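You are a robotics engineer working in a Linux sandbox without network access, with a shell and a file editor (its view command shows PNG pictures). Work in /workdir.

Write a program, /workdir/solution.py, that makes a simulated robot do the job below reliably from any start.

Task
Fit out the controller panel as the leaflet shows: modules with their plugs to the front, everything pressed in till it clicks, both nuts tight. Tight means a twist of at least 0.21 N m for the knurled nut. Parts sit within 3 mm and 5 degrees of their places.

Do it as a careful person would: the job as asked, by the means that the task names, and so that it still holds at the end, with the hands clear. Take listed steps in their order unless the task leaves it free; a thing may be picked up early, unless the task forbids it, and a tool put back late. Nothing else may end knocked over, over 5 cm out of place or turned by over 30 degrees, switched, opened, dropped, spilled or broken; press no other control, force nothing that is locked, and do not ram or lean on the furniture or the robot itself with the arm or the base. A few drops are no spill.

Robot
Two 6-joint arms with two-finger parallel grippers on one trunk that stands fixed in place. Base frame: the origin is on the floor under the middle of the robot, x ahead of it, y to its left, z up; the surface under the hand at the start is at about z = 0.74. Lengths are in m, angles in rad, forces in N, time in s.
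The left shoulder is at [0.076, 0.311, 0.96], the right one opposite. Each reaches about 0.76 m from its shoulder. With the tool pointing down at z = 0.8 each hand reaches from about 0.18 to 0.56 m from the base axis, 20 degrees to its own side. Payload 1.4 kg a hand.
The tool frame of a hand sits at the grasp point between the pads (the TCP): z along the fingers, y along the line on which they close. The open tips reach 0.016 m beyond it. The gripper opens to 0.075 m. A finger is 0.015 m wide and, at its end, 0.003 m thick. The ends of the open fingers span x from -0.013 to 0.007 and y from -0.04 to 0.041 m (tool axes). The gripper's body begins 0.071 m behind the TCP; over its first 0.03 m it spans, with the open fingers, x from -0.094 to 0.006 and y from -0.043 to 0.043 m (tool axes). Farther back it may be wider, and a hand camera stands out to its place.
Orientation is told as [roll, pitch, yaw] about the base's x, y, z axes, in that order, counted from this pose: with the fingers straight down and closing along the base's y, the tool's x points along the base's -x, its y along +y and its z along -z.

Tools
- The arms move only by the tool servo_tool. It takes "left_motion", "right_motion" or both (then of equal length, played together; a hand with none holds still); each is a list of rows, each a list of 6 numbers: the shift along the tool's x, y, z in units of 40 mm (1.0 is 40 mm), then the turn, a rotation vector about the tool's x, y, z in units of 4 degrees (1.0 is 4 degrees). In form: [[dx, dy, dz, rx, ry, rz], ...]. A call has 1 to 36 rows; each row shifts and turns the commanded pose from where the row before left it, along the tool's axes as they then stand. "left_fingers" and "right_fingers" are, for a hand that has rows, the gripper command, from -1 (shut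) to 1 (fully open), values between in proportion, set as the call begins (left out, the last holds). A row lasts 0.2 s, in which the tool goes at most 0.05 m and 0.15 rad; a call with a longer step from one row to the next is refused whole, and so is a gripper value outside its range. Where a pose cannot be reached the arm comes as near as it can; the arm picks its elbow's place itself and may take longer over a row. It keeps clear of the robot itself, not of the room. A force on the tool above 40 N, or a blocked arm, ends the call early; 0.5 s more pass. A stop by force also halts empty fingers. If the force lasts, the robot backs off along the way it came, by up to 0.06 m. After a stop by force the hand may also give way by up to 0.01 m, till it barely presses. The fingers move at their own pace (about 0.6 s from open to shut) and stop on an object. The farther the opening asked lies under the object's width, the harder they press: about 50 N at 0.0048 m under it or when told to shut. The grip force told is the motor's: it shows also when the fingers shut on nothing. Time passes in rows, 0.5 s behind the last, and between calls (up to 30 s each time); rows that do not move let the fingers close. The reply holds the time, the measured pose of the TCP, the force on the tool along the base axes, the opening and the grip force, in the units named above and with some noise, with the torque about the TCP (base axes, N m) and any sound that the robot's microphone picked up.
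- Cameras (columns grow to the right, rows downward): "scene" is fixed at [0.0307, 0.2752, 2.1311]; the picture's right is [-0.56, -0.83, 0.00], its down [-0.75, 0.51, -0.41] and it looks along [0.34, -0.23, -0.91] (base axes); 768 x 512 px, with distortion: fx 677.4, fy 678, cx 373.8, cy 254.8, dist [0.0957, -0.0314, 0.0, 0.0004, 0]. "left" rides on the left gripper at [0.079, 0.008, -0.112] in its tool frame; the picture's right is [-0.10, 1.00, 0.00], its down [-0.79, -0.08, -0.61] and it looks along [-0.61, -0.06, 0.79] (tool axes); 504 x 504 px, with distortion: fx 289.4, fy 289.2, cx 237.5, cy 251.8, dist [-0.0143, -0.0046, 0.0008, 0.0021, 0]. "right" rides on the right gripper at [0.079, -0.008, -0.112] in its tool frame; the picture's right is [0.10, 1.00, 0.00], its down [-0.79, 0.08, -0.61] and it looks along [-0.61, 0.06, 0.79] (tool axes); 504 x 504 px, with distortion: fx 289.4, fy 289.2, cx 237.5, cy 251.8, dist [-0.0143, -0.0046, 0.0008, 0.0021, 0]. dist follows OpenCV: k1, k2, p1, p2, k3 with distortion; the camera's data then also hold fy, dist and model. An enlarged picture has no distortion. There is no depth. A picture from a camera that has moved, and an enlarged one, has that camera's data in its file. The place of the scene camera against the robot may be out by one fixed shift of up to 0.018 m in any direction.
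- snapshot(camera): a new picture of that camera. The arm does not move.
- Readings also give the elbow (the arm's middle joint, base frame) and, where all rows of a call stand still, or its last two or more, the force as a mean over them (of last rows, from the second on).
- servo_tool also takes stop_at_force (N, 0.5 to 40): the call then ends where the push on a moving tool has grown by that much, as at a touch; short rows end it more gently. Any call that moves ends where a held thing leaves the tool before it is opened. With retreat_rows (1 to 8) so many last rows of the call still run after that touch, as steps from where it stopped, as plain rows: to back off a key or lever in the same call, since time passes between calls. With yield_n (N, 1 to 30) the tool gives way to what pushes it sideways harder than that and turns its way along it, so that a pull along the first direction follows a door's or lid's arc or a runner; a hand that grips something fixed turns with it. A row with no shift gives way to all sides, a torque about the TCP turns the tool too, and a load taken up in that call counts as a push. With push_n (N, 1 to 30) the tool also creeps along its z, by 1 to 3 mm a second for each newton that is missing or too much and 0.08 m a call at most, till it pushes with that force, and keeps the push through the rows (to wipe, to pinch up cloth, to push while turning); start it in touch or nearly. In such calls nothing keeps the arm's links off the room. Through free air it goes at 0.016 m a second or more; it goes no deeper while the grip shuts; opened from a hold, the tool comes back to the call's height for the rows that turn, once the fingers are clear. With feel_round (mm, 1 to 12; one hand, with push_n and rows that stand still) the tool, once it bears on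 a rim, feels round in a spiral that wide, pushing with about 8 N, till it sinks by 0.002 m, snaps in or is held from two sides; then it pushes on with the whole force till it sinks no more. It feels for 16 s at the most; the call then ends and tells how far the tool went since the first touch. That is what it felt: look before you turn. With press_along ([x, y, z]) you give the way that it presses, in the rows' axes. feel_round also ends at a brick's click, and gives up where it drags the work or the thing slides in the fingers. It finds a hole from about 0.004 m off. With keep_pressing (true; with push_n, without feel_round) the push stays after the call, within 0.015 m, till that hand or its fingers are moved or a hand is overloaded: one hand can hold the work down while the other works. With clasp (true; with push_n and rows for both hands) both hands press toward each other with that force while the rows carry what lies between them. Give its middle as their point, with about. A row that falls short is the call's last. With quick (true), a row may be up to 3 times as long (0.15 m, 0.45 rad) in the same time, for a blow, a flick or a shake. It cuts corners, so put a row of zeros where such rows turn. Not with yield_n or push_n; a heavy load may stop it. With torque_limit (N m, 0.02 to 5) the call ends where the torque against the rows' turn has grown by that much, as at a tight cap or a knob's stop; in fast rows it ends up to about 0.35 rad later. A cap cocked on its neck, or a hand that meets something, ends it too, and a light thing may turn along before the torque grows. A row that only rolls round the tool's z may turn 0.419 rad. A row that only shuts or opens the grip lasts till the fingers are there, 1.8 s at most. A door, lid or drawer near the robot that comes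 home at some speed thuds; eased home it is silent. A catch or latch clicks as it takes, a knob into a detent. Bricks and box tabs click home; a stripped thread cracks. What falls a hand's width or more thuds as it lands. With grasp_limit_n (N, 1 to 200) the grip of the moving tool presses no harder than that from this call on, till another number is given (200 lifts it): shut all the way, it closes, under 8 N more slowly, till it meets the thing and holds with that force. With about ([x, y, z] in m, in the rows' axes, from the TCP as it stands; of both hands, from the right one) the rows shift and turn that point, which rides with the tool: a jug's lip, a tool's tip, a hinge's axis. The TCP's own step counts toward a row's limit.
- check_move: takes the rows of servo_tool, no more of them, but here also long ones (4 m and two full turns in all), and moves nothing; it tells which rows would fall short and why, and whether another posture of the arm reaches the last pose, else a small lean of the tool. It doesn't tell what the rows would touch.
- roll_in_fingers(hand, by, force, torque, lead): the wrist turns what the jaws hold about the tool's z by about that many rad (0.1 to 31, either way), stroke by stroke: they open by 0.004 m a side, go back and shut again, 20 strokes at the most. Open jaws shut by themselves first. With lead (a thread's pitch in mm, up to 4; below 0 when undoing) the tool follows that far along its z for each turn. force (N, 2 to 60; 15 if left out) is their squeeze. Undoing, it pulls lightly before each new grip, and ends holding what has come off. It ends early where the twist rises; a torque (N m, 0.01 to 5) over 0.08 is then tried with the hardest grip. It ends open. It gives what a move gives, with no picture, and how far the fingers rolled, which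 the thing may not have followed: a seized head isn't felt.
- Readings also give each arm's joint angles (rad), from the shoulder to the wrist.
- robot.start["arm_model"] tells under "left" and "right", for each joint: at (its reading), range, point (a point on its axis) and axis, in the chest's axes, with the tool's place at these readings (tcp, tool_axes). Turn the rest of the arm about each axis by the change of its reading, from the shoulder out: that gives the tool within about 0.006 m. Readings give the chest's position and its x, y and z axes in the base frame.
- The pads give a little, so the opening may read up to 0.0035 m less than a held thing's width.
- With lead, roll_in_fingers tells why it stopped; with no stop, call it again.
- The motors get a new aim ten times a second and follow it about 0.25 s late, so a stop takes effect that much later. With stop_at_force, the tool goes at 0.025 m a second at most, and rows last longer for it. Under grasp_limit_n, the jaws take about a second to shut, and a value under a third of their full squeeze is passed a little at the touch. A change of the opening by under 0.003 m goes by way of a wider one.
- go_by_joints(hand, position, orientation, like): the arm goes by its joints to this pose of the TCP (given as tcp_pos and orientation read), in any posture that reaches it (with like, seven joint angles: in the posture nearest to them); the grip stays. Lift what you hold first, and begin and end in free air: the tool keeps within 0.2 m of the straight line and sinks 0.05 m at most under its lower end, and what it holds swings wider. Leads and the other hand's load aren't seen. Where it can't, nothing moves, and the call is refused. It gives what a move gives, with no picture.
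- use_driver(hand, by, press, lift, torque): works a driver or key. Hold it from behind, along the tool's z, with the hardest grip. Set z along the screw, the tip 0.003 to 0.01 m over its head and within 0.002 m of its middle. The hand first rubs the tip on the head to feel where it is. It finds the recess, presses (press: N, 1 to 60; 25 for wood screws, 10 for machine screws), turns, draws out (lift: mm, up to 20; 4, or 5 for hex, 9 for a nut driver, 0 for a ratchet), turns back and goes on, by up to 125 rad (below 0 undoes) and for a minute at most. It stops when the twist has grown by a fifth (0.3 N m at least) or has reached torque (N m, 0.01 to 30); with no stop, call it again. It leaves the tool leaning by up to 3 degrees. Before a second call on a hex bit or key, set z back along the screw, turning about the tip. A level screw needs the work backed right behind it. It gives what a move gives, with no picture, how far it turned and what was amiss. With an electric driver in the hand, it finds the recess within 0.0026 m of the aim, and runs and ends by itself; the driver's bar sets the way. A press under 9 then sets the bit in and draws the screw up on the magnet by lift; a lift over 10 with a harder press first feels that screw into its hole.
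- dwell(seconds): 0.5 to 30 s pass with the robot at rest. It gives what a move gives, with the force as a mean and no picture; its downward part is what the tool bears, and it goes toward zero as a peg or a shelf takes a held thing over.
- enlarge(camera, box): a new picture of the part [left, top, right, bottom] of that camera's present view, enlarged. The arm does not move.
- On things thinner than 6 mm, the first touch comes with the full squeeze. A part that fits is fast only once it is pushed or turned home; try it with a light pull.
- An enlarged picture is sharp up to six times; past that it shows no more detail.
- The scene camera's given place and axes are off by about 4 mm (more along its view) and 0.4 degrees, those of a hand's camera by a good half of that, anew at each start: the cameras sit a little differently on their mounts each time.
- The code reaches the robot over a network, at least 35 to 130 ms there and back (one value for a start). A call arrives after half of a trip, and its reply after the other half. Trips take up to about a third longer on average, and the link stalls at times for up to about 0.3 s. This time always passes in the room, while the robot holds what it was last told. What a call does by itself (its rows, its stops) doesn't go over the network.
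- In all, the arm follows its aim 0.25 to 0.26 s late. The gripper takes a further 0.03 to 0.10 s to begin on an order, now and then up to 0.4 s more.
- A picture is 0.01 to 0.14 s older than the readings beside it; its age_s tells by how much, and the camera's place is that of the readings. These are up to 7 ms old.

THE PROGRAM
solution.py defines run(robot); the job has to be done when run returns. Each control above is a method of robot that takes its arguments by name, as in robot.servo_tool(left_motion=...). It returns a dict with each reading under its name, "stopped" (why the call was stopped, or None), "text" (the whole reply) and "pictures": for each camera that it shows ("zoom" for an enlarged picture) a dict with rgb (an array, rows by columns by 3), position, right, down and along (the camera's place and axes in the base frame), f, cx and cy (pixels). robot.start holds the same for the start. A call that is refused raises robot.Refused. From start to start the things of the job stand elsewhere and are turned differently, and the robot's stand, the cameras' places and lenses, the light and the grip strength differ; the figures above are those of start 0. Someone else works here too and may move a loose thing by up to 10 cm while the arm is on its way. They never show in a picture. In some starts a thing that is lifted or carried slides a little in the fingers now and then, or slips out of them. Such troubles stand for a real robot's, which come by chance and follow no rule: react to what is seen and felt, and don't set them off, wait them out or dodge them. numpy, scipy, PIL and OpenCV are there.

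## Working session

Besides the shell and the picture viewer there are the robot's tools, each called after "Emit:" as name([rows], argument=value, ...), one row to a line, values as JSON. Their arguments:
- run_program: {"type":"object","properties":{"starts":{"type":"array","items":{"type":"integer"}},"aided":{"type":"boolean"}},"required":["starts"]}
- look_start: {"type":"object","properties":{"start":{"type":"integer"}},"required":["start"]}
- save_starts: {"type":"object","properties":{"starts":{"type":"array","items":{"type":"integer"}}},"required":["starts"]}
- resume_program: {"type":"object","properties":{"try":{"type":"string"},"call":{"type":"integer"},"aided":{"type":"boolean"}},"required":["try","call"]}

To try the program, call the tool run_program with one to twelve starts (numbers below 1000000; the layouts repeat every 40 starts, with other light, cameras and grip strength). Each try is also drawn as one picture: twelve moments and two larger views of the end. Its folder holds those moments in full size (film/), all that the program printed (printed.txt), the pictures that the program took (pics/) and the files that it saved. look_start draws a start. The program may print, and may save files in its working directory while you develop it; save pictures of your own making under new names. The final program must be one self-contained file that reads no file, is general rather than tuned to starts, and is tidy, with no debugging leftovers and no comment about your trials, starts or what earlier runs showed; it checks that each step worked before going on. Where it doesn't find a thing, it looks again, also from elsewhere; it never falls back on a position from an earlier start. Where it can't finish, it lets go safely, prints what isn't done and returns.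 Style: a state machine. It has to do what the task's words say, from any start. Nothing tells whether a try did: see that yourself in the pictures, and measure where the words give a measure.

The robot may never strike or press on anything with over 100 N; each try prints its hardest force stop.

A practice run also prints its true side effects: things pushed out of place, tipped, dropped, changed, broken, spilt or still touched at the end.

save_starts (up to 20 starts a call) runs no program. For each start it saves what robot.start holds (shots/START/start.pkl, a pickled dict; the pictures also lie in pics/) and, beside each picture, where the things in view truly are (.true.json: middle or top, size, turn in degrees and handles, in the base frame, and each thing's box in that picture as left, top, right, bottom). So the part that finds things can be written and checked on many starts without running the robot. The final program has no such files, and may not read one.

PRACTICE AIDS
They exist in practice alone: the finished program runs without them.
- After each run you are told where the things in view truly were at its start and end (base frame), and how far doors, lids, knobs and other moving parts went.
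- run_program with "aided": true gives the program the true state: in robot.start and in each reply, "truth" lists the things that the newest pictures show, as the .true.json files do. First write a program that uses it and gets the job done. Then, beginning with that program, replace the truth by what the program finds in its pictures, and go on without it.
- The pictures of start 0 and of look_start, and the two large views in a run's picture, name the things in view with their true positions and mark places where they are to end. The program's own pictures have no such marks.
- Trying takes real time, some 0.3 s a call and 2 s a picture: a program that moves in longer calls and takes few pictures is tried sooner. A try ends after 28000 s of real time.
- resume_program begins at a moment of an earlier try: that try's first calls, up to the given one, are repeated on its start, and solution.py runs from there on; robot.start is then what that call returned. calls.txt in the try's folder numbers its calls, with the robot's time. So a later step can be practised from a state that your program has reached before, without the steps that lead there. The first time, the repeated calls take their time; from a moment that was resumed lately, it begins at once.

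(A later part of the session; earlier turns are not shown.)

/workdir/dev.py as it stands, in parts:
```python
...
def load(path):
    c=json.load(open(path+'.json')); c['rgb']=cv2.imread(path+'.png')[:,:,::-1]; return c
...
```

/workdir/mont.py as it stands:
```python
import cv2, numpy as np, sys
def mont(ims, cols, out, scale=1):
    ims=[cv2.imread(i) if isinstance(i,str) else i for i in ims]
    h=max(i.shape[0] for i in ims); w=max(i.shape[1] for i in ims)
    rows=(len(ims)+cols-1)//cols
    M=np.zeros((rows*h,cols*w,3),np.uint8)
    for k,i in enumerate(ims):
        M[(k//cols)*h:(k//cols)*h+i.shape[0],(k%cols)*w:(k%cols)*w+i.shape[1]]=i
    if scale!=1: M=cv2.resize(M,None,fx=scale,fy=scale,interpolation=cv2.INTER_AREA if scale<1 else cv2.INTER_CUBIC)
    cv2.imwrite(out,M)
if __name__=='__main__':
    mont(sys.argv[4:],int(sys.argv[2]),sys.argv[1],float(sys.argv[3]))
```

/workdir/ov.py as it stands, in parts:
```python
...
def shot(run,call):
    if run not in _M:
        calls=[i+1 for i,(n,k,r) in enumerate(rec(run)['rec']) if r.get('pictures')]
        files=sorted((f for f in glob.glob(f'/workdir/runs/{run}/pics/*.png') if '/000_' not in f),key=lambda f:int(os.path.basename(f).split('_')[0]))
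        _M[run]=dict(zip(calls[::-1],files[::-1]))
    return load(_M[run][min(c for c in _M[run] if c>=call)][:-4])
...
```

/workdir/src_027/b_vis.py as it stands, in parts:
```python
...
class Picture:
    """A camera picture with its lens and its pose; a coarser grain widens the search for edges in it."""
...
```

```bash
cd /workdir && cat src/e_hand.py | sed -n 1,215p && cat ov.py | head -60
```

```text
# ---------------------------------------------------------------- the hands

CLEAR_Z = TABLE_Z + 0.125
SEEN, PLAIN = 0.55, 0.75
ASLANT = 15 * DEG


class Hand(Arm):
    """An arm with its gripper and its camera, among the things on the table."""

    def __init__(self, robot, side, things):
        super().__init__(robot, side)
        self.things = things
        self.way = 1 if side == "left" else -1
        self.lens = Picture(robot.start["pictures"][side])
        self.mount = inv(self.chain.pose(self.q)) @ self.lens.pose
        self.load = self.hold = None
        self.parked = False

    # ------------------------------------------------------------ seeing

    def picture(self, points=None, margin=22):
        """A picture from the hand's camera: the whole view, or enlarged around the points."""
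        if points is None:
            return Picture(self.robot.snapshot(camera=self.side)["pictures"][self.side], self.pose @ self.mount)
        self.lens.pose = self.pose @ self.mount
        pixels = self.lens.project(points)
        low, high = pixels.min(0) - margin, pixels.max(0) + margin
        side = np.clip((high - low).max(), 110, self.lens.size.min())
        return self.enlarged(np.clip((low + high - side) / 2, 0, self.lens.size - side), side)

    def enlarged(self, corner, side):
        reply = self.robot.enlarge(camera=self.side, box=[int(v) for v in np.r_[corner, corner + side]])
        return Picture(reply["pictures"]["zoom"], self.pose @ self.mount, np.sqrt(self.lens.size.min() / side))

    def sharp_pictures(self):
        """Enlarged pictures of the half of the view that the gripper leaves free."""
        side = 0.52 * self.lens.size[0]
        return [self.enlarged(np.array([left, 0]), side) for left in (0, self.lens.size[0] - side)]

    def close_up(self, part, *poses):
        return self.picture(np.vstack([apply(pose, part.shape.corners) for pose in poses]), 40)

    def calibrate(self):
        """Finds how the camera truly sits on the hand from its view of the fingers."""
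        doubt = doubt_of(2.5, 0.25)
        for opening in (FULL_OPENING, 30):
            self.grip(opening)
            edges = finger_edges(self.opening * MM)
            picture = self.picture(apply(self.pose, edges.table[:, :3]), 10)
            picture.pose = self.mount
            fit = find_pose([picture], edges, np.eye(4), doubt, picture.eye, good=1)
            if fit.score > SEEN:
                self.mount, doubt = inv(fit.pose) @ self.mount, fit.doubt + doubt_of(0.2, 0.02)

    def in_front(self, thing, error):
        """What may hide a part of the thing from the camera, to which the table seems moved by an error."""
        pose = self.pose
        others = [(gripper_shape(round(self.opening), False), pose, 0.6 * MM)]
        for other in self.things:
            if other is self.load and other is not thing:
                others.append((other.shape, pose @ self.hold, 0.8 * MM))
            elif other is not thing and other.pose is not None:
                others.append((other.shape, error @ other.pose, min(3 * MM, np.sqrt(other.doubt[0, 0])) - 0.2 * MM))
        return others

    def find(self, thing, picture, guess, doubt, point, error=np.eye(4)):
        picture.pose = self.pose @ self.mount
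        return find_pose([picture], thing.shape, guess, doubt, point, self.in_front(thing, error))

    def sight(self, thing, picture, point=None):
        """Looks for a thing near its known pose and learns from it where the thing and the hand are."""
        point = thing.pose[:3, 3] if point is None else point
        doubt = self.doubt_at(point) + thing.doubt
        fit = self.find(thing, picture, thing.pose, doubt, point)
        if fit.score < SEEN and not thing.loose:
            fit = self.find(thing, picture, thing.pose, 6 * doubt, point)
        if fit.score < SEEN:
            return False
        miss = gap_at(thing.pose, fit.pose, point)
        surprise = miss @ np.linalg.solve(doubt + fit.doubt, miss) / 25
        if surprise > 1 and thing.loose:
            thing.doubt = thing.doubt + np.outer(miss, miss)
        elif surprise > 1:
            self.doubt[:6, :6] += np.diag([2e-3, 3e-3, 3e-3, 9e-3, 6e-3, 6e-3]) ** 2 * min(surprise, 6)
        self.correct(thing, fit, point)
        return True

    def other_way_up(self, part, picture, pose):
        """A pose with the part another way up or round, if one fits the picture plainly better than this one."""
        picture.pose = self.pose @ self.mount
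        middle = apply(pose, part.shape.solids[0][2].mean(0))
        fits = [fit_pose([picture], part.shape, pose @ flip, doubt_of(6, 3), self.in_front(part, np.eye(4)),
                         (14, 8, 4, 3), pivot=middle) for flip in lookalikes(part.kind)]
        merits = [fit.count * (fit.score - SEEN) for fit in fits]
        best = fits[np.argmax(merits)]
        return best.pose if max(merits) > merits[0] + 12 and best.score > PLAIN else None

    def sight_closely(self, part, picture):
        """Sights a part in a close picture, and makes sure which way up and which way round it lies."""
        seen = self.sight(part, picture)
        other = self.other_way_up(part, picture, part.pose)
        if other is not None:
            part.lies(other, doubt_of(2, 2))
        return seen or other is not None

    def sight_load(self, picture, slide, twist, error=np.eye(4), least=SEEN, rises=(0,)):
        """Finds how the load lies in the fingers, where it may have slid by so many mm and degrees.
        Where the opening is no wider than the load, its sides lie flat on the pads."""
        body = self.load.shape.solids[0][2]
        axis = self.hold[:3, np.abs(self.hold[1, :3]).argmax()]
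        squaring = turn_between(axis * np.sign(axis[1]), np.eye(3)[1])
        flat = nudged(self.hold, np.r_[0, 0, 0, squaring], np.zeros(3))
        sides = apply(flat, body)[:, 1]
        pose = self.pose
        if self.opening < np.ptp(sides) / MM + 0.3 and (np.linalg.norm(squaring) < ASLANT or self.load.kind is not BAR):
            hold = frame((0, -sides.mean(), 0)) @ flat
            doubt = doubt_of((slide, 0.6, slide), (0.7, twist, 0.7), pose[:3, :3])
        else:
            hold, doubt = self.hold, doubt_of((slide, 1.5, slide), 2 * twist, pose[:3, :3])
        fit = max((self.find(self.load, picture, raised(pose @ hold, rise * MM), doubt, pose[:3, 3], error)
                   for rise in rises), key=lambda fit: fit.score)
        if fit.score > least:
            self.hold = inv(pose) @ fit.pose
        return fit.score > least

    def search_load(self, picture, slide):
        """Finds the load in the fingers, also where it has slid far. The bar may have rolled, too."""
        if self.load.kind is not BAR:
            return self.sight_load(picture, slide, slide) or self.sight_load(picture, 8, 15)
        if self.sight_load(picture, slide, slide, least=PLAIN):
            return True
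        rolled = self.other_way_up(self.load, picture, self.pose @ self.hold)
        if rolled is not None:
            self.hold = inv(self.pose) @ rolled
        return rolled is not None or self.sight_load(picture, 8, 15, rises=(-5, 0, 5, 10))

    @property
    def holds_firmly(self):
        """Whether the load lies squarely and deep enough in the fingers."""
        lowest = apply(inv(self.hold), PAD * MM)[:, 2].min()
        return self.load.kind is not BAR or abs(self.hold[1, 2]) < ASLANT and lowest < (BAR.height - 4.5) * MM

    def load_in_place(self):
        """Where the load is against the panel, from one close picture; None if the picture doesn't show it."""
        part, panel = self.load, self.load.panel
        picture = self.close_up(part, self.pose @ self.hold, part.goal)
        fit = self.find(panel, picture, panel.pose, doubt_of(2, 0.6), part.goal[:3, 3])
        if fit.score < 0.75 * SEEN:
            return None
        error = fit.pose @ inv(panel.pose)
        if not self.sight_load(picture, 1, 1, error):
            self.sight_load(picture, 5, 8, error, 0.72)
        return inv(error) @ self.pose @ self.hold

    # ------------------------------------------------------------ moving

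    def send(self, aims, opening=None, still=0, **options):
        self.parked = False
        super().send(aims, opening, still, **options)
        if self.load and ("left the tool" in self.stop or self.opening < 4):
            self.load = None
            raise Trouble("the part slipped out of the fingers")
        if self.stop:
            raise (Blocked if "blocked" in self.stop else Trouble)(self.stop)

    def grip(self, opening, **options):
        self.send(self.aim, opening, still=1, **options)

    def lift(self, height, speed=0.4):
        self.glide([raised(self.pose, height * MM)], speed)

    def aloft(self, pose):
        """The pose, raised as far as needed for the gripper and its load to pass over all parts,
        and leaning farther where the arm would be too stretched up there."""
        points = gripper_shape(round(self.opening)).corners
        if self.load:
            points = np.vstack([points, apply(self.hold, self.load.shape.corners)])
        inward = unit(np.cross(UP, self.chain.points[0] - pose[:3, 3]))
        for lean in range(0, 31, 3):
            high = nudged(pose, np.r_[0, 0, 0, inward * lean * DEG])
            high = raised(high, max(0.0, CLEAR_Z - apply(high, points)[:, 2].min()))
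            if self.postures(high)[2] > self.chain.straight + 0.35:
                break
        return high

    def travel(self, goal, opening=None, still=2):
        """Goes up and across, and then more slowly down to the goal."""
        self.adrift |= self.rows > 400 and not self.load
        first, last = self.aloft(self.pose), self.aloft(goal)
        ends = self.solve(np.array([first, last]))
        across = [self.aloft(self.pose_at(q, self.sense)) for q in np.linspace(*ends, 7)[1:-1]]
        if last[2, 3] - goal[2, 3] < 15 * MM:
            self.glide([first] + across + [last, goal], opening=opening, still=still)
        else:
            self.glide([first] + across + [last], opening=opening)
            self.glide([goal], 0.6, still=still)

    def park(self):
        """Swings out to the side, where the arm hides nothing from the scene camera."""
        if not self.parked:
            self.travel(frame((0.07, 0.5 * self.way, 0.94)) @ leaning(1.5 * self.way, 0), still=0)
            self.parked = True

    def look_at(self, point):
        """Goes to where the camera looks down on a point of the table as steeply as it can; gives its picture."""
        outward = unit(point - self.chain.points[0, :2])
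        poses = []
        for slant in np.arange(14, 61, 2) * DEG:
            tool = leaning(np.arctan2(outward[1], outward[0]), slant - 15 * DEG)
            eye = np.r_[point, TABLE_Z + 0.03] + 0.36 * np.r_[-np.sin(slant) * outward, np.cos(slant)]
            poses.append(frame(eye - tool[:3, :3] @ self.mount[:3, 3]) @ tool)
        self.travel(poses[np.argmax(np.minimum(self.slack(np.array(poses)), 0.15))], FULL_OPENING, still=3)
"""ov.py RUN look1 look2 ... : overlays of logged fits; 'c12' shows the picture of call 12"""
from dev import *
def rec(run): return pickle.load(open(f'/workdir/runs/{run}/rec.pkl','rb'))
_M={}
def shot(run,call):
    if run not in _M:
        calls=[i+1 for i,(n,k,r) in enumerate(rec(run)['rec']) if r.get('pictures')]
        files=sorted((f for f in glob.glob(f'/workdir/runs/{run}/pics/*.png') if '/000_' not in f),key=lambda f:int(os.path.basename(f).split('_')[0]))
        _M[run]=dict(zip(calls[::-1],files[::-1]))
    return load(_M[run][min(c for c in _M[run] if c>=call)][:-4])
def mk(solids,edges=()):
    s=Shape();s.solids=list(solids);s.edges=list(edges);return s
def look(run,R,i):
    L=R['looks'][i]
    return [Picture(shot(run,c),T,g) for c,T,g in L['pics']],mk(*L['shape']),[(mk(s),T,k) for s,T,k in L['others']],L
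if __name__=='__main__':
    ims=[];cols=4;scale=.75
    for a in sys.argv[1:]:
        if '_' in a: run=a;R=rec(run)
        elif a[0]=='s': scale=float(a[1:])
        elif a[0]=='n': cols=int(a[1:])
        elif a[0]=='c':
            im=(255*(shot(run,int(a[1:]))['rgb'][:,:,::-1]/255)**.75).astype(np.uint8).copy();cv2.putText(im,a,(5,20),0,.7,(255,255,255),2);ims.append(im)
        else:
            pics,S,O,L=look(run,R,int(a))
            for p in pics:
                im=overlay(p,[(S,L['pose'],O)],gain=.75);cv2.putText(im,f"{a} {L['name']} {L['score']:.2f}",(5,20),0,.7,(255,255,255),2);ims.append(im)
    mont(ims,min(cols,len(ims)),'/workdir/v/a.png',scale)
```

```bash
cd /workdir && cat src/b_vis.py
```

```text
# ---------------------------------------------------------------- shapes

class Shape:
    """A rigid thing made of convex solids and of outlines on their faces (given in mm)."""

    def __init__(self):
        self.solids = []
        self.paints = []
        self.edges = []

    def prism(self, outline, z0, z1, colour, radius=0.0, smooth=False, creases=True):
        """An upright prism over a counter-clockwise outline; without a colour it only hides and blocks."""
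        outline = np.asarray(outline, float)
        low = np.c_[outline, np.full(len(outline), z0)] * MM
        high = np.c_[outline, np.full(len(outline), z1)] * MM
        along = np.roll(low, -1, 0) - low
        sides = unit(np.c_[along[:, 1], -along[:, 0], along[:, 2]])
        normals = np.vstack([sides, UP, -UP])
        offsets = np.r_[(sides * low).sum(1), z1 * MM, -z0 * MM]
        self.solids.append((normals, offsets, np.vstack([low, high])))
        self.paints.append(colour)
        if colour is not None:
            for i in range(len(outline)):
                j = (i + 1) % len(outline)
                self.edge(high[i], high[j], sides[i], UP, colour, radius, creases)
                self.edge(low[i], low[j], sides[i], -UP, colour, radius, creases)
                self.edge(low[j], high[j], sides[i], sides[j], colour, 0 if smooth else radius, creases and not smooth)
        return self

    def box(self, x, y, z, colour, **look):
        return self.prism(rectangle(x, y), z[0], z[1], colour, **look)

    def hull(self, points):
        points = np.asarray(points, float) * MM
        planes = np.unique(ConvexHull(points).equations.round(7), axis=0)
        self.solids.append((planes[:, :3], -planes[:, 3], points))
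        self.paints.append(None)
        return self

    def opening(self, outline, z, colour, face=UP):
        """The rim of a hole in a level face of the given colour."""
        rim = np.c_[outline, np.full(len(outline), z)] * MM
        for a, b in zip(rim, np.roll(rim, -1, 0)):
            self.edge(b, a, face, face, colour, 0, True)
        return self

    def joined(self, other, pose):
        """This shape with another fixed to it."""
        both, R = Shape(), pose[:3, :3]
        both.solids = self.solids + [(normals @ R.T, offsets + normals @ R.T @ pose[:3, 3], apply(pose, corners))
                                     for normals, offsets, corners in other.solids]
        both.paints = self.paints + other.paints
        both.edges = self.edges + [np.r_[apply(pose, row[:3]), apply(pose, row[3:6]), R @ row[6:9], R @ row[9:12],
                                         row[12:]] for row in other.edges]
        return both

    def edge(self, a, b, face, other_face, colour, radius, crease):
        self.edges.append(np.r_[a, b, face, other_face, colour, radius * MM, crease])

    def table(self):
        return np.array(self.edges, float)

    def corners(self):
        return np.vstack([solid[2] for solid in self.solids])

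    def skin(self):
        """Points all over the solids, closer together on the small ones."""
        skin = []
        for _, _, corners in self.solids:
            spacing = np.clip(np.linalg.norm(np.ptp(corners, axis=0)) / 14, 3 * MM, 9 * MM)
            shares = np.array([(i, j, 16 - i - j) for i in range(17) for j in range(17 - i)]) / 16
            points = (shares @ corners[ConvexHull(corners).simplices]).reshape(-1, 3)
            cells = (points / (spacing * np.array([1, 0.5, 1]))).round()
            skin += [corners, points[np.unique(cells, axis=0, return_index=True)[1]]]
        return np.vstack(skin)

    def hides(self, eye, points, slack=0.0):
        """Which of the points lie behind or inside a solid, seen from the eye (own axes)."""
        rays = points - eye
        hidden = np.zeros(len(points), bool)
        for normals, offsets, _ in self.solids:
            room = offsets + slack - normals @ eye
            rate = rays @ normals.T
            reach = room / np.where(np.abs(rate) < 1e-12, 1e-12, rate)
            enter = np.where(rate < 0, reach, 0).max(1)
            leave = np.where(rate >= 0, reach, 1).min(1)
            hidden |= (enter < leave) & (enter < 1)
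        return hidden

    def top_under(self, point):
        """The height of the highest upright solid under or over a point (own axes), or 0."""
        return max([0.0] + [corners[:, 2].max() for normals, offsets, corners in self.solids
                            if (normals[:-2] @ point < offsets[:-2]).all()])


def rectangle(x, y):
    return np.array([[x[0], y[0]], [x[1], y[0]], [x[1], y[1]], [x[0], y[1]]], float)


def polygon(x, y, radius, sides=20, phase=0.0):
    angle = phase + np.arange(sides) * 2 * np.pi / sides
    return np.c_[x + radius * np.cos(angle), y + radius * np.sin(angle)]


def around(middle, half):
    return middle - half, middle + half


# ---------------------------------------------------------------- pictures

class Picture:
    """A camera picture with its lens and its pose; a coarser grain widens the search for edges in it."""

    def __init__(self, shot, pose=None, grain=1.0):
        self.rgb = np.asarray(shot["rgb"], np.float32)
        self.grain = grain
        axes = np.array([shot["right"], shot["down"], shot["along"]], float).T
        self.pose = frame(shot["position"], Rotation.from_matrix(axes).as_matrix()) if pose is None else pose
        self.focal = np.array([shot["f"], shot.get("fy", shot["f"])], float)
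        self.centre = np.array([shot["cx"], shot["cy"]], float)
        self.dist = np.array(shot.get("dist", np.zeros(5)), float)
        self.size = np.array(self.rgb.shape[1::-1])

    @property
    def eye(self):
        return self.pose[:3, 3]

    def project(self, points):
        """Pixels of the points; those behind the camera land far outside."""
        local = (np.asarray(points) - self.eye) @ self.pose[:3, :3]
        xy = local[..., :2] / np.maximum(local[..., 2:], 1e-3)
        x, y = xy[..., 0], xy[..., 1]
        r2 = np.minimum(x * x + y * y, 1.8)
        k1, k2, p1, p2, k3 = self.dist
        gain = 1 + r2 * (k1 + r2 * (k2 + r2 * k3))
        x0, y0 = np.clip(x, -1.3, 1.3), np.clip(y, -1.3, 1.3)
        bent = np.stack([x * gain + 2 * p1 * x0 * y0 + p2 * (r2 + 2 * x0 * x0),
                         y * gain + 2 * p2 * x0 * y0 + p1 * (r2 + 2 * y0 * y0)], -1)
        return np.where(local[..., 2:] > 0.01, bent * self.focal + self.centre, -1e4)

    def rays(self, pixels):
        matrix = np.array([[self.focal[0], 0, self.centre[0]], [0, self.focal[1], self.centre[1]], [0, 0, 1]])
        xy = cv2.undistortPoints(np.asarray(pixels, float).reshape(-1, 1, 2), matrix, self.dist)[:, 0]
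        return unit(np.c_[xy, np.ones(len(xy))] @ self.pose[:3, :3].T)

    def inside(self, pixels, margin=3):
        return ((pixels > margin) & (pixels < self.size - 1 - margin)).all(-1)

    def sample(self, pixels, image=None):
        flat = np.asarray(pixels, np.float32).reshape(-1, 2)
        count = len(flat)
        flat = np.vstack([flat, np.zeros((-count % 1024 or (count == 0) * 1024, 2), np.float32)])
        image = self.rgb if image is None else image
        out = cv2.remap(image, flat.reshape(-1, 1024, 2), None, cv2.INTER_LINEAR, borderMode=cv2.BORDER_REPLICATE)
        return out.reshape((-1,) + image.shape[2:])[:count].reshape(np.shape(pixels)[:-1] + image.shape[2:])


def likeness(seen, colour):
    """How well (0 to 1) a seen colour fits a paint under unknown shading.
    A mirror may show any colour, and brass may glare white."""
    colour = np.asarray(colour, np.float32)
    shade = np.clip((seen * colour).sum(-1) / ((colour * colour).sum(-1) + 1), 0.3, 1.45)
    miss = np.linalg.norm(seen - shade[..., None] * colour, axis=-1)
    fit = np.where(colour.any(-1), 1 / (1 + (miss / (14 + 0.17 * np.linalg.norm(seen, axis=-1))) ** 4), 0.7)
    return np.maximum(fit, ramp(seen[..., :2].min(-1), 180, 225) * (colour == PAINT["brass"]).all(-1))


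class Outline:
    """Points along those edges of a shape that a picture should show. Upright faces of metal mirror the mat."""

    def __init__(self, picture, shape, pose, others=(), spacing=7.0, limit=700):
        self.picture = picture
        table = shape.table
        eye = apply(inv(pose), picture.eye)
        sight = unit(eye - (table[:, :3] + table[:, 3:6]) / 2)
        facing = np.c_[(table[:, 6:9] * sight).sum(1), (table[:, 9:12] * sight).sum(1)]
        rim = (facing.max(1) > 0) & (facing.min(1) <= 0)
        crease = (facing.min(1) > 0.08) & (table[:, 16] > 0)
        ends = picture.project(apply(pose, table[:, :6].reshape(-1, 2, 3)))
        length = np.minimum(np.linalg.norm(ends[:, 1] - ends[:, 0], axis=1), 1500)
        counts = np.where(rim | crease, np.maximum(np.round(length / spacing - 0.3), length > 2.5), 0).astype(int)
        edge = np.repeat(np.arange(len(table)), counts)
        share = (np.arange(len(edge)) - np.repeat(np.cumsum(counts) - counts, counts) + 0.7) / (counts[edge] + 0.4)
        points = self.points_on(table, edge, share, rim[edge], eye)
        keep = np.flatnonzero(picture.inside(picture.project(apply(pose, points)), 4))
        keep = keep[np.linspace(0, len(keep) - 1, min(len(keep), 2 * limit)).astype(int)]
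        near = points[keep] + unit(eye - points[keep]) * (0.4 * MM + 3 * table[edge[keep], 15:16])
        shown = ~shape.hides(eye, near, -0.05 * MM)
        for other, other_pose, slack in others:
            back = inv(other_pose)
            shown &= ~other.hides(apply(back, picture.eye), apply(back @ pose, near), slack)
        keep = keep[shown]
        keep = keep[np.linspace(0, len(keep) - 1, min(len(keep), limit)).astype(int)]
        self.edge, self.share, self.rim, self.points = edge[keep], share[keep], rim[edge[keep]], points[keep]
        row = table[self.edge]
        upright = np.maximum(row[:, 6:9] @ pose[2, :3], row[:, 9:12] @ pose[2, :3]) < 0.6
        metal = (row[:, None, 12:15] == [PAINT["tin"], PAINT["brass"]]).all(2).any(1)
        self.colour = row[:, 12:15] * ~(upright & metal)[:, None]
        self.trust = np.where((self.rim | (row[:, 15] == 0)) & self.colour.any(1), 1.0, 0.4)
        self.span = np.minimum(length[self.edge] / np.maximum(counts[self.edge], 1), spacing)
        along = unit(row[:, 3:6] - row[:, :3])
        self.pixels = picture.project(apply(pose, self.points))
        self.along = unit(picture.project(apply(pose, self.points + along * 1e-4)) - self.pixels)
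        self.normal = self.along[:, ::-1] * [1, -1]
        outward = np.where(self.rim[:, None], row[:, 6:9] + row[:, 9:12], np.cross(along, row[:, 6:9]))
        side = ((picture.project(apply(pose, self.points + outward * 1e-4)) - self.pixels) * self.normal).sum(1)
        self.normal *= np.where(side < 0, -1, 1)[:, None]

    @staticmethod
    def points_on(table, edge, share, rim, eye):
        row = table[edge]
        points = row[:, :3] + (row[:, 3:6] - row[:, :3]) * share[:, None]
        corner = row[:, 6:9] + row[:, 9:12]
        grazed = unit(np.cross(row[:, 3:6] - row[:, :3], points - eye))
        grazed *= np.sign((grazed * corner).sum(1))[:, None]
        return points + row[:, 15:16] * (np.where(rim[:, None], grazed, unit(corner)) - corner)

    def __len__(self):
        return len(self.points)

    def measure(self, reach, blur):
        """Finds up to three colour steps across the outline at each point."""
        steps = np.arange(-reach - 5, reach + 6)
        slide = np.linspace(-0.4, 0.4, 5)[None, :, None] * self.span[:, None, None] * self.along[:, None, :]
        grid = (self.pixels[:, None, :] + slide)[:, None] + steps[None, :, None, None] * self.normal[:, None, None, :]
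        profile = self.picture.sample(grid).mean(2)
        slope = np.linalg.norm(ndimage.gaussian_filter1d(profile, blur, axis=1, order=1), axis=2)
        level = ndimage.gaussian_filter1d(np.linalg.norm(profile, axis=2), 2.5, axis=1)
        contrast = slope / (level + 90)
        strength = contrast ** 2 / (contrast ** 2 + 0.012 ** 2) * (0.55 + np.minimum(contrast / 0.2, 0.45))
        strength *= np.roll(likeness(profile, self.colour[:, None, :]), 3, axis=1)
        peak = (slope >= np.roll(slope, 1, 1)) & (slope > np.roll(slope, -1, 1)) & (np.abs(steps) <= reach)
        strength *= peak & self.picture.inside(grid[:, :, 2], 1)
        best = np.argsort(-strength, axis=1)[:, :3].clip(1, len(steps) - 2)
        before, at, after = (np.take_along_axis(slope, best + k, 1) for k in (-1, 0, 1))
        fine = np.clip(0.5 * (before - after) / np.minimum(before - 2 * at + after, -1e-6), -0.5, 0.5)
        self.offsets = steps[best] + fine
        self.strength = np.take_along_axis(strength, best, 1)

    def match(self, pose, width):
        """Each point's miss (px) to its likeliest colour step, and that step's weight."""
        moved = ((self.picture.project(apply(pose, self.points)) - self.pixels) * self.normal).sum(1)
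        miss = self.offsets - moved[:, None]
        weight = self.strength / (1 + (miss / width) ** 2) ** 2
        best = weight.argmax(1)[:, None]
        return np.take_along_axis(miss, best, 1)[:, 0], np.take_along_axis(weight, best, 1)[:, 0]

    def slopes(self, pose, pivot):
        """How each point moves across the outline (px) as the pose is nudged."""
        points = apply(pose, self.points)
        here = self.picture.project(points)
        by_shift = np.stack([((self.picture.project(points + d) - here) * self.normal).sum(1)
                             for d in np.eye(3) * 1e-5], 1) / 1e-5
        return np.c_[by_shift, np.cross(points - pivot, by_shift)]


class Fit:
    """A pose found in pictures: with the share of its outline that was met, and its uncertainty."""

    def __init__(self, pose, score=0.0, count=0, doubt=None):
        self.pose, self.score, self.count, self.doubt = pose, score, count, doubt


def doubt_of(shifts, turns, axes=None):
    """The covariance of a pose that is good to so many mm and degrees along the given axes."""
    sigma = np.r_[np.broadcast_to(shifts, 3) * MM, np.broadcast_to(turns, 3) * DEG]
    both = np.kron(np.eye(2), np.eye(3) if axes is None else axes)
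    return both @ np.diag(sigma ** 2) @ both.T


def fit_pose(pictures, shape, start, doubt, others=(), reaches=(10, 5, 3), guess=None, pivot=None):
    """Draws a shape's edges onto the colour steps of the pictures, held near a guess with this doubt."""
    prior = np.linalg.inv(doubt)
    guess = start if guess is None else guess
    anchor = np.zeros(3) if pivot is None else apply(inv(guess), pivot)
    pose = start
    for reach in reaches:
        outlines = [o for o in (Outline(p, shape, pose, others) for p in pictures) if len(o)]
        if sum(map(len, outlines)) < 12:
            return Fit(pose)
        for outline in outlines:
            outline.measure(round(reach * outline.picture.grain), 1.0 if reach < 8 else 1.3)
        for width in np.geomspace(0.8 * reach, max(1.0, 0.2 * reach), 6):
            centre = apply(pose, anchor)
            away = np.r_[apply(guess, anchor) - centre, gap(pose, guess)[3:]]
            normal, pull = prior.copy(), prior @ away
            for outline in outlines:
                miss, weight = outline.match(pose, width * outline.picture.grain)
                slopes = outline.slopes(pose, centre)
                weighted = slopes.T * (weight * outline.trust / (1.0 + 0.5 * width ** 2) / outline.picture.grain)
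                normal += weighted @ slopes
                pull += weighted @ miss
            pose = nudged(pose, np.linalg.solve(normal, pull), centre)
    met = np.concatenate([np.minimum(o.match(pose, 1.8 * o.picture.grain)[1] / 0.45, 1) * o.trust for o in outlines])
    score = met.sum() / sum(o.trust.sum() for o in outlines)
    return Fit(pose, score, len(met), np.linalg.inv(normal))


def sweep(picture, shape, guesses, doubt, pivot, others=(), keep=3):
    """Slides the guesses across the picture as far as the doubt allows; gives the poses that match best."""
    tried = []
    for guess in guesses:
        outline = Outline(picture, shape, guess, others, limit=200)
        if len(outline) < 12:
            continue
        root = np.linalg.cholesky(doubt)
        points = apply(guess, outline.points)
        moves = np.array([picture.project(apply(nudged(np.eye(4), 0.1 * step, pivot), points)) - outline.pixels
                          for step in root.T]) / 0.1
        drift = moves.mean(1)
        _, sizes, ways = np.linalg.svd((moves - drift[:, None]).reshape(6, -1).T, full_matrices=False)
        radius = np.clip(3 * np.linalg.norm(drift, 2), 5, 70)
        count = min(3, int(sizes[0] / np.sqrt(len(points)) / max(1.5, radius / 15)))
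        for share in np.linspace(-2, 2, 2 * count + 1) if count else [0]:
            step = root @ (share * (ways[0] - np.linalg.pinv(drift.T) @ drift.T @ ways[0]))
            tried.append((nudged(guess, step, pivot), root @ np.linalg.pinv(drift.T), radius))
    if not tried:
        return []
    radius = max(entry[2] for entry in tried)
    scale = max(1.0, radius / 22)
    smooth = cv2.GaussianBlur(picture.rgb, (0, 0), 1.1 * scale)
    level = np.linalg.norm(smooth, axis=2)[..., None] + 90
    dx, dy = (cv2.Sobel(smooth, cv2.CV_32F, *d, scale=scale / 8) / level for d in ((1, 0), (0, 1)))
    tensor = np.dstack([(dx * dx).sum(2), (dx * dy).sum(2), (dy * dy).sum(2)])
    ticks = np.arange(-radius, radius + 0.1, 1.5 * scale)
    slides = np.stack(np.meshgrid(ticks, ticks), -1)
    paints, found = {}, []
    for pose, follow, _ in tried:
        outline = Outline(picture, shape, pose, others, limit=200)
        if len(outline) < 12:
            continue
        spots = outline.pixels + slides[:, :, None, :]
        nx, ny = outline.normal.T
        t = picture.sample(spots, tensor)
        across = t[..., 0] * nx * nx + 2 * t[..., 1] * nx * ny + t[..., 2] * ny * ny
        vote = np.maximum(3 * across - 2 * (t[..., 0] + t[..., 2]), 0)
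        vote = np.sqrt(vote / (vote + 0.035 ** 2)) * picture.inside(spots, 0)
        for colour in np.unique(outline.colour, axis=0):
            if tuple(colour) not in paints:
                paints[tuple(colour)] = likeness(smooth, colour).astype(np.float32)
            own = (outline.colour == colour).all(1)
            inner = spots[:, :, own] - outline.normal[own] * (1.5 + 1.5 * scale)
            vote[:, :, own] *= picture.sample(inner, paints[tuple(colour)])
        score = (vote * outline.trust).sum(2) / (outline.trust.sum() + 8)
        for row, column in np.argwhere((score == ndimage.maximum_filter(score, 7)) & (score > 0.6 * score.max())):
            found.append((score[row, column], nudged(pose, follow @ slides[row, column], pivot)))
    return [pose for _, pose in sorted(found, key=lambda entry: -entry[0])[:keep]]


def find_pose(pictures, shape, guess, doubt, pivot, others=(), good=0.8):
    """Fits a shape at the guess and, unless that is plainly right, wherever else the doubt lets it be."""
    def merit(fit):
        miss = gap_at(guess, fit.pose, pivot)
        return fit.score - 0.01 * np.clip(miss @ np.linalg.solve(doubt, miss) - 8, 0, 25)

    fits = [fit_pose(pictures, shape, guess, doubt, others, pivot=pivot)]
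    if fits[0].score < good:
        fits += [fit_pose(pictures, shape, start, doubt, others, (12, 7, 4, 3), guess, pivot)
                 for start in sweep(pictures[0], shape, [guess], doubt, pivot, others)]
    return max(fits, key=merit)
```

```bash
cd /workdir && cat dev.py | head -50; cat > hv.py <<'E'
from ov import *
def views(run):
    V=pickle.load(open(f'/workdir/runs/{run}/views.pkl','rb'))
    for v in V['views']:
        v['pics']=[Picture(shot(run,c),v['pose']) for c in v['calls']]
    return V
if __name__=='__main__':
    run=sys.argv[1];V=views(run);ims=[]
    for v in V['views']:
        print(v['side'],v['spot'],v['ok'],v['pose'][:3,3].round(3),np.degrees(np.arccos(-v['pose'][2,2])).round(),np.sqrt(np.diag(v['doubt'])).round(4),v['calls'])
        ims.append(v['pics'][0].rgb[:,:,::-1].astype(np.uint8).copy())
    mont(ims,4,'/workdir/v/a.png',.8)
E
python hv.py 028_start174
```

```text
import json, pickle, glob, os, time, sys
_src=''.join(open(f).read() for f in sorted(glob.glob('/workdir/src/[a-y]_*.py')))
exec(compile(_src,'ALL','exec'))
open('/workdir/v/ALL.py','w').write(_src)
from mont import mont
np.set_printoptions(precision=2,suppress=True,linewidth=200)
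def load(path):
    c=json.load(open(path+'.json')); c['rgb']=cv2.imread(path+'.png')[:,:,::-1]; return c
def overlay(pic,items,scale=1,gain=1.0):
    im=np.clip(255*(pic.rgb[:,:,::-1]/255)**gain,0,255).astype(np.uint8).copy()
    if scale!=1: im=cv2.resize(im,None,fx=scale,fy=scale,interpolation=cv2.INTER_CUBIC)
    for it in items:
        shape,pose=it[:2]; others=it[2] if len(it)>2 else ()
        o=Outline(pic,shape,pose,others)
        if not len(o): continue
        o.measure(3,1.0); m,w=o.match(pose,1.8)
        for p,ww in zip(o.pixels,w):
            cv2.circle(im,tuple((((p+.5)*scale-.5)*16).round().astype(int).tolist()),14,(0,255,255) if ww>.3 else (255,0,255),-1,cv2.LINE_AA,4)
    return im
def pr(T): return np.r_[T[:3,3]*1e3,turn_of(T[:3,:3])/DEG]
def mmdeg(v): return np.r_[v[:3]*1e3,v[3:]/DEG]
def firmness(*a): return np.linalg.inv(doubt_of(*a))
right (0.42, 0.25) True [ 0.3  -0.27  1.11] 42.0 [0. 0. 0. 0. 0. 0.] [26, 27, 28]
right (0.57, 0.3) True [ 0.4  -0.3   1.09] 51.0 [0. 0. 0. 0. 0. 0.] [30, 31, 32]
right (0.72, 0.3) True [ 0.47 -0.3   1.03] 66.0 [0. 0. 0. 0. 0. 0.] [34, 35, 36]
right (0.64, 0.3) True [ 0.44 -0.3   1.07] 57.0 [0. 0. 0. 0. 0. 0.] [38, 39, 40]
left (0.42, 0.25) True [0.3  0.26 1.11] 43.0 [0. 0. 0. 0. 0. 0.] [43, 44, 45]
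left (0.57, 0.3) True [0.39 0.3  1.08] 53.0 [0. 0. 0. 0. 0. 0.] [47, 48, 49]
left (0.72, 0.3) True [0.47 0.3  1.03] 68.0 [0. 0. 0. 0. 0. 0.] [51, 52, 53]
left (0.64, 0.3) True [0.42 0.3  1.06] 57.0 [0. 0. 0. 0. 0. 0.] [55, 56, 57]
```

View /workdir/v/a.png

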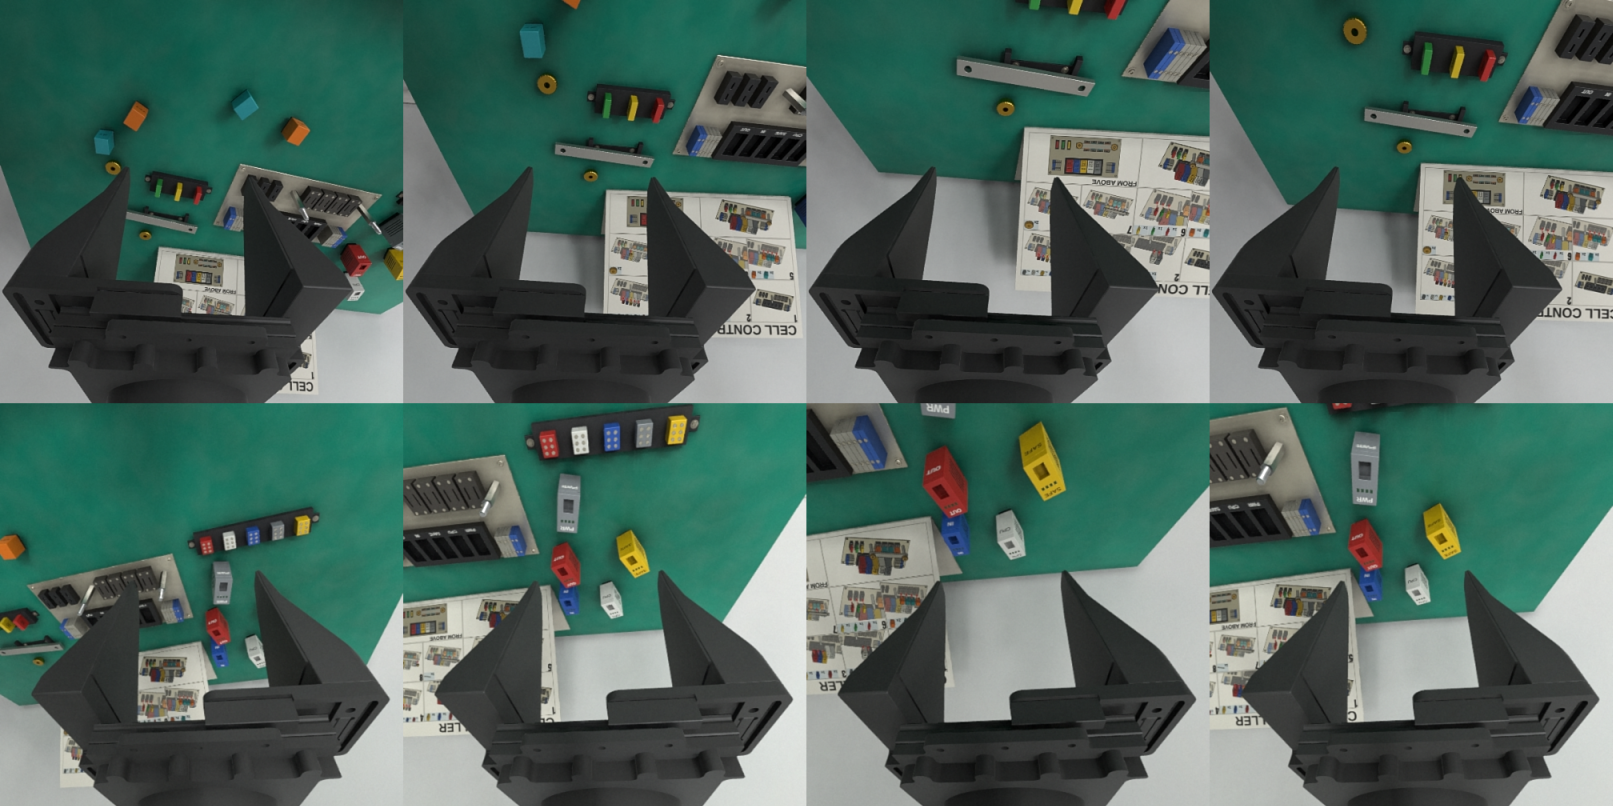

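```bash
cd /workdir && cat src/c_parts.py | sed -n 1,262p; ls runs/028_start174 shots/14; cat shots/14/pics/*scene*.true.json | head -c 600
```

```text
# ---------------------------------------------------------------- the things of the job (mm)

PAINT = {
    "grey": (115, 122, 128), "white": (215, 218, 218), "yellow": (200, 175, 40), "blue": (45, 90, 185),
    "red": (175, 50, 48), "orange": (220, 125, 45), "teal": (40, 150, 158), "green": (60, 155, 72),
    "black": (46, 47, 50), "socket": (75, 72, 72), "plate": (185, 180, 165), "steel": (155, 158, 155),
    "tin": (156, 158, 155), "brass": (182, 143, 47),
}

# The panel's frame lies in the middle of its plate, on the table, with x pointing away from the robot.
BAYS = [(43.5, 62.0 - 31.0 * i, 16.0) for i in range(5)]
RELAY_SOCKETS = [(-46.6, 96.0 - 30.0 * i, 19.4) for i in range(4)]
FUSE_HOLDERS = [(-46.6, -72.0 - 26.0 * i, 21.4) for i in range(3)]
STUDS = [(-46.6, 128.0), (-46.6, -26.0)]
STUD_SHOULDER = 54.1
STUD_TOP = 79.0
BAR_HOLE = 77.0
MODULE_SOCKET = -12.6


def panel_shape():
    shape = Shape().box((7.4, 79.2), around(0, 83.8), (3, BAYS[0][2]), PAINT["black"])
    shape.box(around(1, 84), around(0, 154), (0, 3), PAINT["plate"], creases=False)
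    for x, y, z in BAYS:
        shape.opening(rectangle(around(x, 23.1), around(y, 11.25)), z, PAINT["black"])
    for x, y, z in RELAY_SOCKETS:
        shape.box(around(x, 22.9), around(y, 12.9), (3, z), PAINT["socket"])
        for side in (-1, 1):
            shape.opening(rectangle(around(x, 9.05), around(y + side * 6.5, 1.12)), z, PAINT["socket"])
    for x, y, z in FUSE_HOLDERS:
        shape.box(around(x, 19.8), around(y, 7.9), (3, z), PAINT["black"])
        for side in (-1, 1):
            shape.opening(rectangle(around(x + side * 7.95, 4.2), around(y, 0.92)), z, PAINT["black"])
    for side in (-1, 1):
        shape.box((21.1, 65.1), sorted((side * 101.0, side * 125.4)), (3, 29.5), PAINT["steel"])
        shape.box((21.1, 65.1), sorted((side * 125.4, side * 137.6)), (3, 29.5), PAINT["blue"])
    for x, y in STUDS:
        shape.prism(polygon(x, y, 7, 6), 3, STUD_SHOULDER, PAINT["steel"])
        shape.prism(polygon(x, y, 4, 16), STUD_SHOULDER, STUD_TOP, PAINT["steel"], smooth=True, creases=False)
    return shape


def module_shape(paint):
    shape = Shape().box(around(0, 28), around(0, 14), (10, 64), paint, radius=1.0)
    shape.box(around(0, 22), around(0, 11), (0, 10), PAINT["black"])
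    return shape.opening(rectangle(around(MODULE_SOCKET, 9.6), around(0, 6.25)), 64, paint)


def plug_shape(paint):
    shape = Shape().box(around(0, 12), around(0, 9), (6, 21.8), paint, radius=1.0)
    return shape.box(around(0, 8), around(0, 6), (0, 6), PAINT["black"])


def relay_shape(paint):
    shape = Shape().box(around(0, 14), around(0, 11), (8.6, 40), paint, radius=1.3)
    shape.box(around(0, 14), around(0, 11), (6, 8.6), PAINT["black"])
    for side in (-1, 1):
        shape.box(around(0, 8), around(side * 6.5, 0.8), (0, 6), None)
    return shape


def fuse_shape(paint):
    shape = Shape().box(around(0, 14.5), around(0, 4.5), (11, 32), paint, radius=1.1)
    for side in (-1, 1):
        shape.box(around(side * 7.9, 3.9), around(0, 0.8), (0, 11), None)
    return shape


def bar_shape(paint):
    shape = Shape().box(around(0, 91), around(0, 11), (0, 8), paint)
    for side in (-1, 1):
        rim = polygon(side * BAR_HOLE, 0, 4.6, 12)
        shape.opening(rim, 8, paint).opening(rim[::-1], 0, paint, -UP)
    return shape


def nut_shape(paint):
    shape = Shape().prism(polygon(0, 0, 12.85, 24), 7, 15.1, paint, smooth=True)
    shape.prism(polygon(0, 0, 13.85, 24), 5.05, 14.2, paint, smooth=True, creases=False)
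    shape.prism(polygon(0, 0, 8, 12), 0, 7, paint, smooth=True, creases=False)
    bore = polygon(0, 0, 4.4, 12)
    return shape.opening(bore, 15.1, paint).opening(bore[::-1], 0, paint, -UP)


def rack_shape(length, height):
    shape = Shape().box(around(0, 20), around(0, length / 2), (0, height), PAINT["black"])
    for side in (-1, 1):
        shape.box(around(0, 7), sorted((side * length / 2, side * (length / 2 + 11))), (0, 3), PAINT["black"])
    return shape


def rest_shape():
    shape = Shape().box(around(0, 6), around(0, 41), (0, 3), PAINT["black"])
    for side in (-1, 1):
        shape.box(around(0, 20), around(side * 45, 4), (0, 10), PAINT["black"])
    return shape


@dataclasses.dataclass(frozen=True)
class Kind:
    """A sort of part. Its frame lies under its middle."""

    name: str
    make: object
    height: float
    foot: float  # how far it reaches into its socket
    touch: float  # how far above its seat it first meets the panel
    catch: float  # how far above its seat it stays till it is pressed or screwed home
    period: float  # the turn after which it looks the same
    depths: tuple  # how far under its top the fingertips may go
    skews: tuple = (0,)  # by how many degrees the fingers may come down askew and turn it as they shut


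MODULE = Kind("module", module_shape, 64, 10, 10, 4, 2 * np.pi, (20, 17, 14), (0, -20, 20))
PLUG = Kind("plug", plug_shape, 22, 6, 6, 4, np.pi, (13.5, 11))
RELAY = Kind("relay", relay_shape, 40, 5.6, 6, 4, np.pi, (20, 17, 14, 11))
FUSE = Kind("fuse", fuse_shape, 32, 11, 11, 4, np.pi, (17, 14, 7.5))
BAR = Kind("bar", bar_shape, 8, 0, STUD_TOP - STUD_SHOULDER, 0, np.pi, (13, 10, 6.5), (0, -15, 15, -30, 30, -45, 45))
NUT = Kind("nut", nut_shape, 15.1, 0, STUD_TOP - STUD_SHOULDER - BAR.height, 7, 0, (13, 8))


@functools.lru_cache(maxsize=None)
def lookalikes(kind):
    """The turns of a part after which its body looks much the same; the first is none at all."""
    body = kind.make(PAINT["grey"]).solids[0][2]
    size, flips = np.ptp(body, axis=0), [np.eye(3)]
    for R in Rotation.create_group("O").as_matrix().round() if kind.foot else ():
        known = any(np.allclose(R @ turn(UP * yaw), flip, atol=0.01) for flip in flips for yaw in (0, kind.period))
        if not known and np.abs(np.log(np.abs(R) @ size / size)).max() < 0.43:
            flips.append(R)
    if kind is BAR:
        flips += [turn([roll * DEG, 0, 0]) for roll in (-30, 30, 90)]
    if kind is NUT:
        flips += [turn([np.pi, 0, 0])]
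    return [frame(body.mean(0) - R @ body.mean(0), R) for R in flips]


class Thing:
    """Something on the table, with its pose and the doubt about that pose as far as they are known."""

    def __init__(self, name, shape, loose=False):
        self.name, self.shape, self.loose = name, shape, loose
        self.pose = self.doubt = None

    def lies(self, pose, doubt=None):
        self.pose, self.doubt = pose, doubt
        return self


class Part(Thing):
    """A part to be fitted, with its seat in the panel's frame."""

    def __init__(self, kind, colour, panel, x, y, rim, yaw=0.0):
        super().__init__(f"{colour} {kind.name}", kind.make(PAINT[colour]), True)
        self.kind, self.colour, self.panel = kind, colour, panel
        self.seat = shift(x, y, rim - kind.foot) @ yawed(yaw)
        self.clicked = False

    def lies(self, pose, doubt=None):
        """Notes where it is. The bar is the same either side up.
        A nut on its rim has its x axis upward, and one on its head has it toward the robot."""
        if self.kind is BAR and pose is not None and pose[2, 2] < 0:
            pose = pose @ shift(z=BAR.height) @ frame(R=TOOL_DOWN)
        if self.kind is NUT and pose is not None and pose[2, 2] < 0.7:
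            x, y, _ = pose[2, :3] if pose[2, 2] > -0.7 else -pose[0, :3]
            pose = pose @ yawed(np.arctan2(y, x))
        return super().lies(pose, doubt)

    @property
    def goal(self):
        return self.panel.pose @ self.seat

    @property
    def middle(self):
        return apply(self.pose, self.shape.solids[0][2].mean(0))

    @property
    def footing(self):
        """Its pose as it would be if it lay level, unless it leans on something. The bar keeps only its slope."""
        righting = turn_between(self.pose[:3, :3] @ upward_axis(self.pose), UP)
        level = nudged(self.pose, np.r_[0, 0, 0, righting], self.middle)
        low, level_low = (apply(pose, self.shape.corners)[:, 2].min() for pose in (self.pose, level))
        if self.kind is not BAR:
            leans = np.linalg.norm(righting) > 8 * DEG
            return raised(self.pose, max(TABLE_Z - low, 0)) if leans else raised(level, max(low, TABLE_Z) - level_low)
        if level_low < TABLE_Z + 4.5 * MM:
            return raised(level, TABLE_Z - level_low)
        along = self.pose[:3, 0]
        return nudged(self.pose, np.r_[0, 0, 0, along * (along @ righting)], self.middle)

    @property
    def on_table(self):
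        return apply(self.footing, self.shape.solids[0][2])[:, 2].min() < TABLE_Z + 4.5 * MM

    @property
    def started(self):
        """Whether it stands in its socket or on its stud, be it home or not."""
        off = self.off_seat(self.pose)
        return (np.abs(off[:2]).max() < 4 * MM and off[2] < 0.93 * self.kind.touch * MM
                and np.linalg.norm(off[3:]) < 12 * DEG)

    def nearest_seat(self, pose):
        """The seat, turned as near to a pose as the part's symmetry lets it be."""
        yaw = yaw_of(inv(self.goal) @ pose)
        return self.goal @ yawed(yaw - (wrapped(yaw, self.kind.period) if self.kind.period else 0))

    def off_seat(self, pose):
        return gap(self.nearest_seat(pose), pose)


def parts_list(panel):
    """The parts in the leaflet's order."""
    colours = ("grey", "white", "yellow", "blue", "red")
    modules = [Part(MODULE, colour, panel, *bay) for colour, bay in zip(colours, BAYS)]
    plugs = [Part(PLUG, colour, panel, x + MODULE_SOCKET, y, z - MODULE.foot + MODULE.height)
             for colour, (x, y, z) in zip(colours, BAYS)]
    relays = [Part(RELAY, colour, panel, *socket)
              for colour, socket in zip(("orange", "teal", "teal", "orange"), RELAY_SOCKETS)]
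    fuses = [Part(FUSE, colour, panel, *holder) for colour, holder in zip(("yellow", "green", "red"), FUSE_HOLDERS)]
    bar = Part(BAR, "tin", panel, *np.mean(STUDS, 0), STUD_SHOULDER, np.pi / 2)
    nuts = [Part(NUT, "brass", panel, *stud, STUD_SHOULDER + BAR.height) for stud in STUDS]
    return modules + plugs + relays + fuses + [bar] + nuts


# ---------------------------------------------------------------- the gripper (mm, in the tool's frame)

FINGER_TIP = np.array([7.0, 0.0, 16.0])
PAD = np.array([(x, 0, z) for x in np.arange(-23, 7.1, 1.5) for z in np.arange(-14, 16.1, 1.5)
                if x > max(-15 + 0.91 * (z - 3.7), -15 + 0.6 * (z - 3.7))])


@functools.lru_cache(maxsize=None)
def gripper_shape(opening, camera=True, berth=0):
    """The gripper at an opening in whole millimetres, with or without its camera, which may be given a berth."""
    shape = Shape()
    knee = [(7.2, 0, -11.3), (7.2, 7.5, -11.3), (-24, 0, -11.3), (-24, 7.5, -11.3)]
    tip = [(7, 0, 16), (7, 2.9, 16), (-3.8, 0, 16), (-3.8, 2.9, 16), (-15, 0, 3.7), (-15, 5, 3.7)]
    root = [(7.2, 0, -66), (7.2, 26, -66), (7.2, 26, -55), (-42, 0, -40), (-75, 0, -66), (-75, 26, -66)]
    for side, piece in itertools.product((-1, 1), (tip + knee, knee + root)):
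        shape.hull([(x, side * (y + opening / 2), z) for x, y, z in piece])
    shape.box((-94, 8), around(0, 45), (-101, -64), None)
    shape.box((-80, -8), around(0, 36), (-190, -101), None)
    if not camera:
        return shape
    shape.box((-8, 70), around(0, 12), (-135, -105), None)
    cube = np.array(list(itertools.product(around(0, 14 + berth), around(0, 22 + berth), around(-12, 14 + berth))))
    return shape.hull(cube @ turn([0, -37.6 * DEG, 0]).T + (79, 0, -112))


def finger_edges(opening):
    """Those edges of the two fingers that the hand's camera sees."""
    shape = Shape()
    outline = np.array([(-41.6, 0, -40), (-14.9, 0, 3.7), (-3.75, 0, 15.8), (7, 0, 16), (7, 2.84, 16),
                        (7.2, 7.5, -11.3), (7.2, 25.7, -55)]) * MM
    for side in (-1, 1):
        line = (outline + (0, opening / 2, 0)) * (1, side, 1)
        for i, ends in enumerate(zip(line, line[1:])):
            face = (0, -side, 0) if i < 3 else (1, 0, 0)
            shape.edge(*ends[::-side], face, face, PAINT["black"], 0, True)
    return shape
runs/028_start174:
calls.txt
film
film.png
log.txt
pics
printed.txt
rec.pkl
solution.py
views.pkl

shots/14:
pics
start.pkl
{"time_s": 0.0, "things": [{"name": "hold-down bar", "centre": [0.667, -0.253, 0.754], "size": [0.182, 0.022, 0.008], "yaw": -94.0, "tilt": 0, "foot_top_z": [0.75, 0.758], "box": [498, 320, 558, 411]}, {"name": "power module", "centre": [0.549, 0.262, 0.772], "size": [0.028, 0.056, 0.064], "yaw": -103.0, "tilt": 0, "foot_top_z": [0.74, 0.804], "box": [346, 178, 372, 206]}, {"name": "processor module", "centre": [0.777, 0.315, 0.772], "size": [0.028, 0.056, 0.064], "yaw": -70.0, "tilt": 0, "foot_top_z": [0.74, 0.804], "box": [422, 131, 447, 165]}, {"name": "safety module", "centre": [0.651, 0.3
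```

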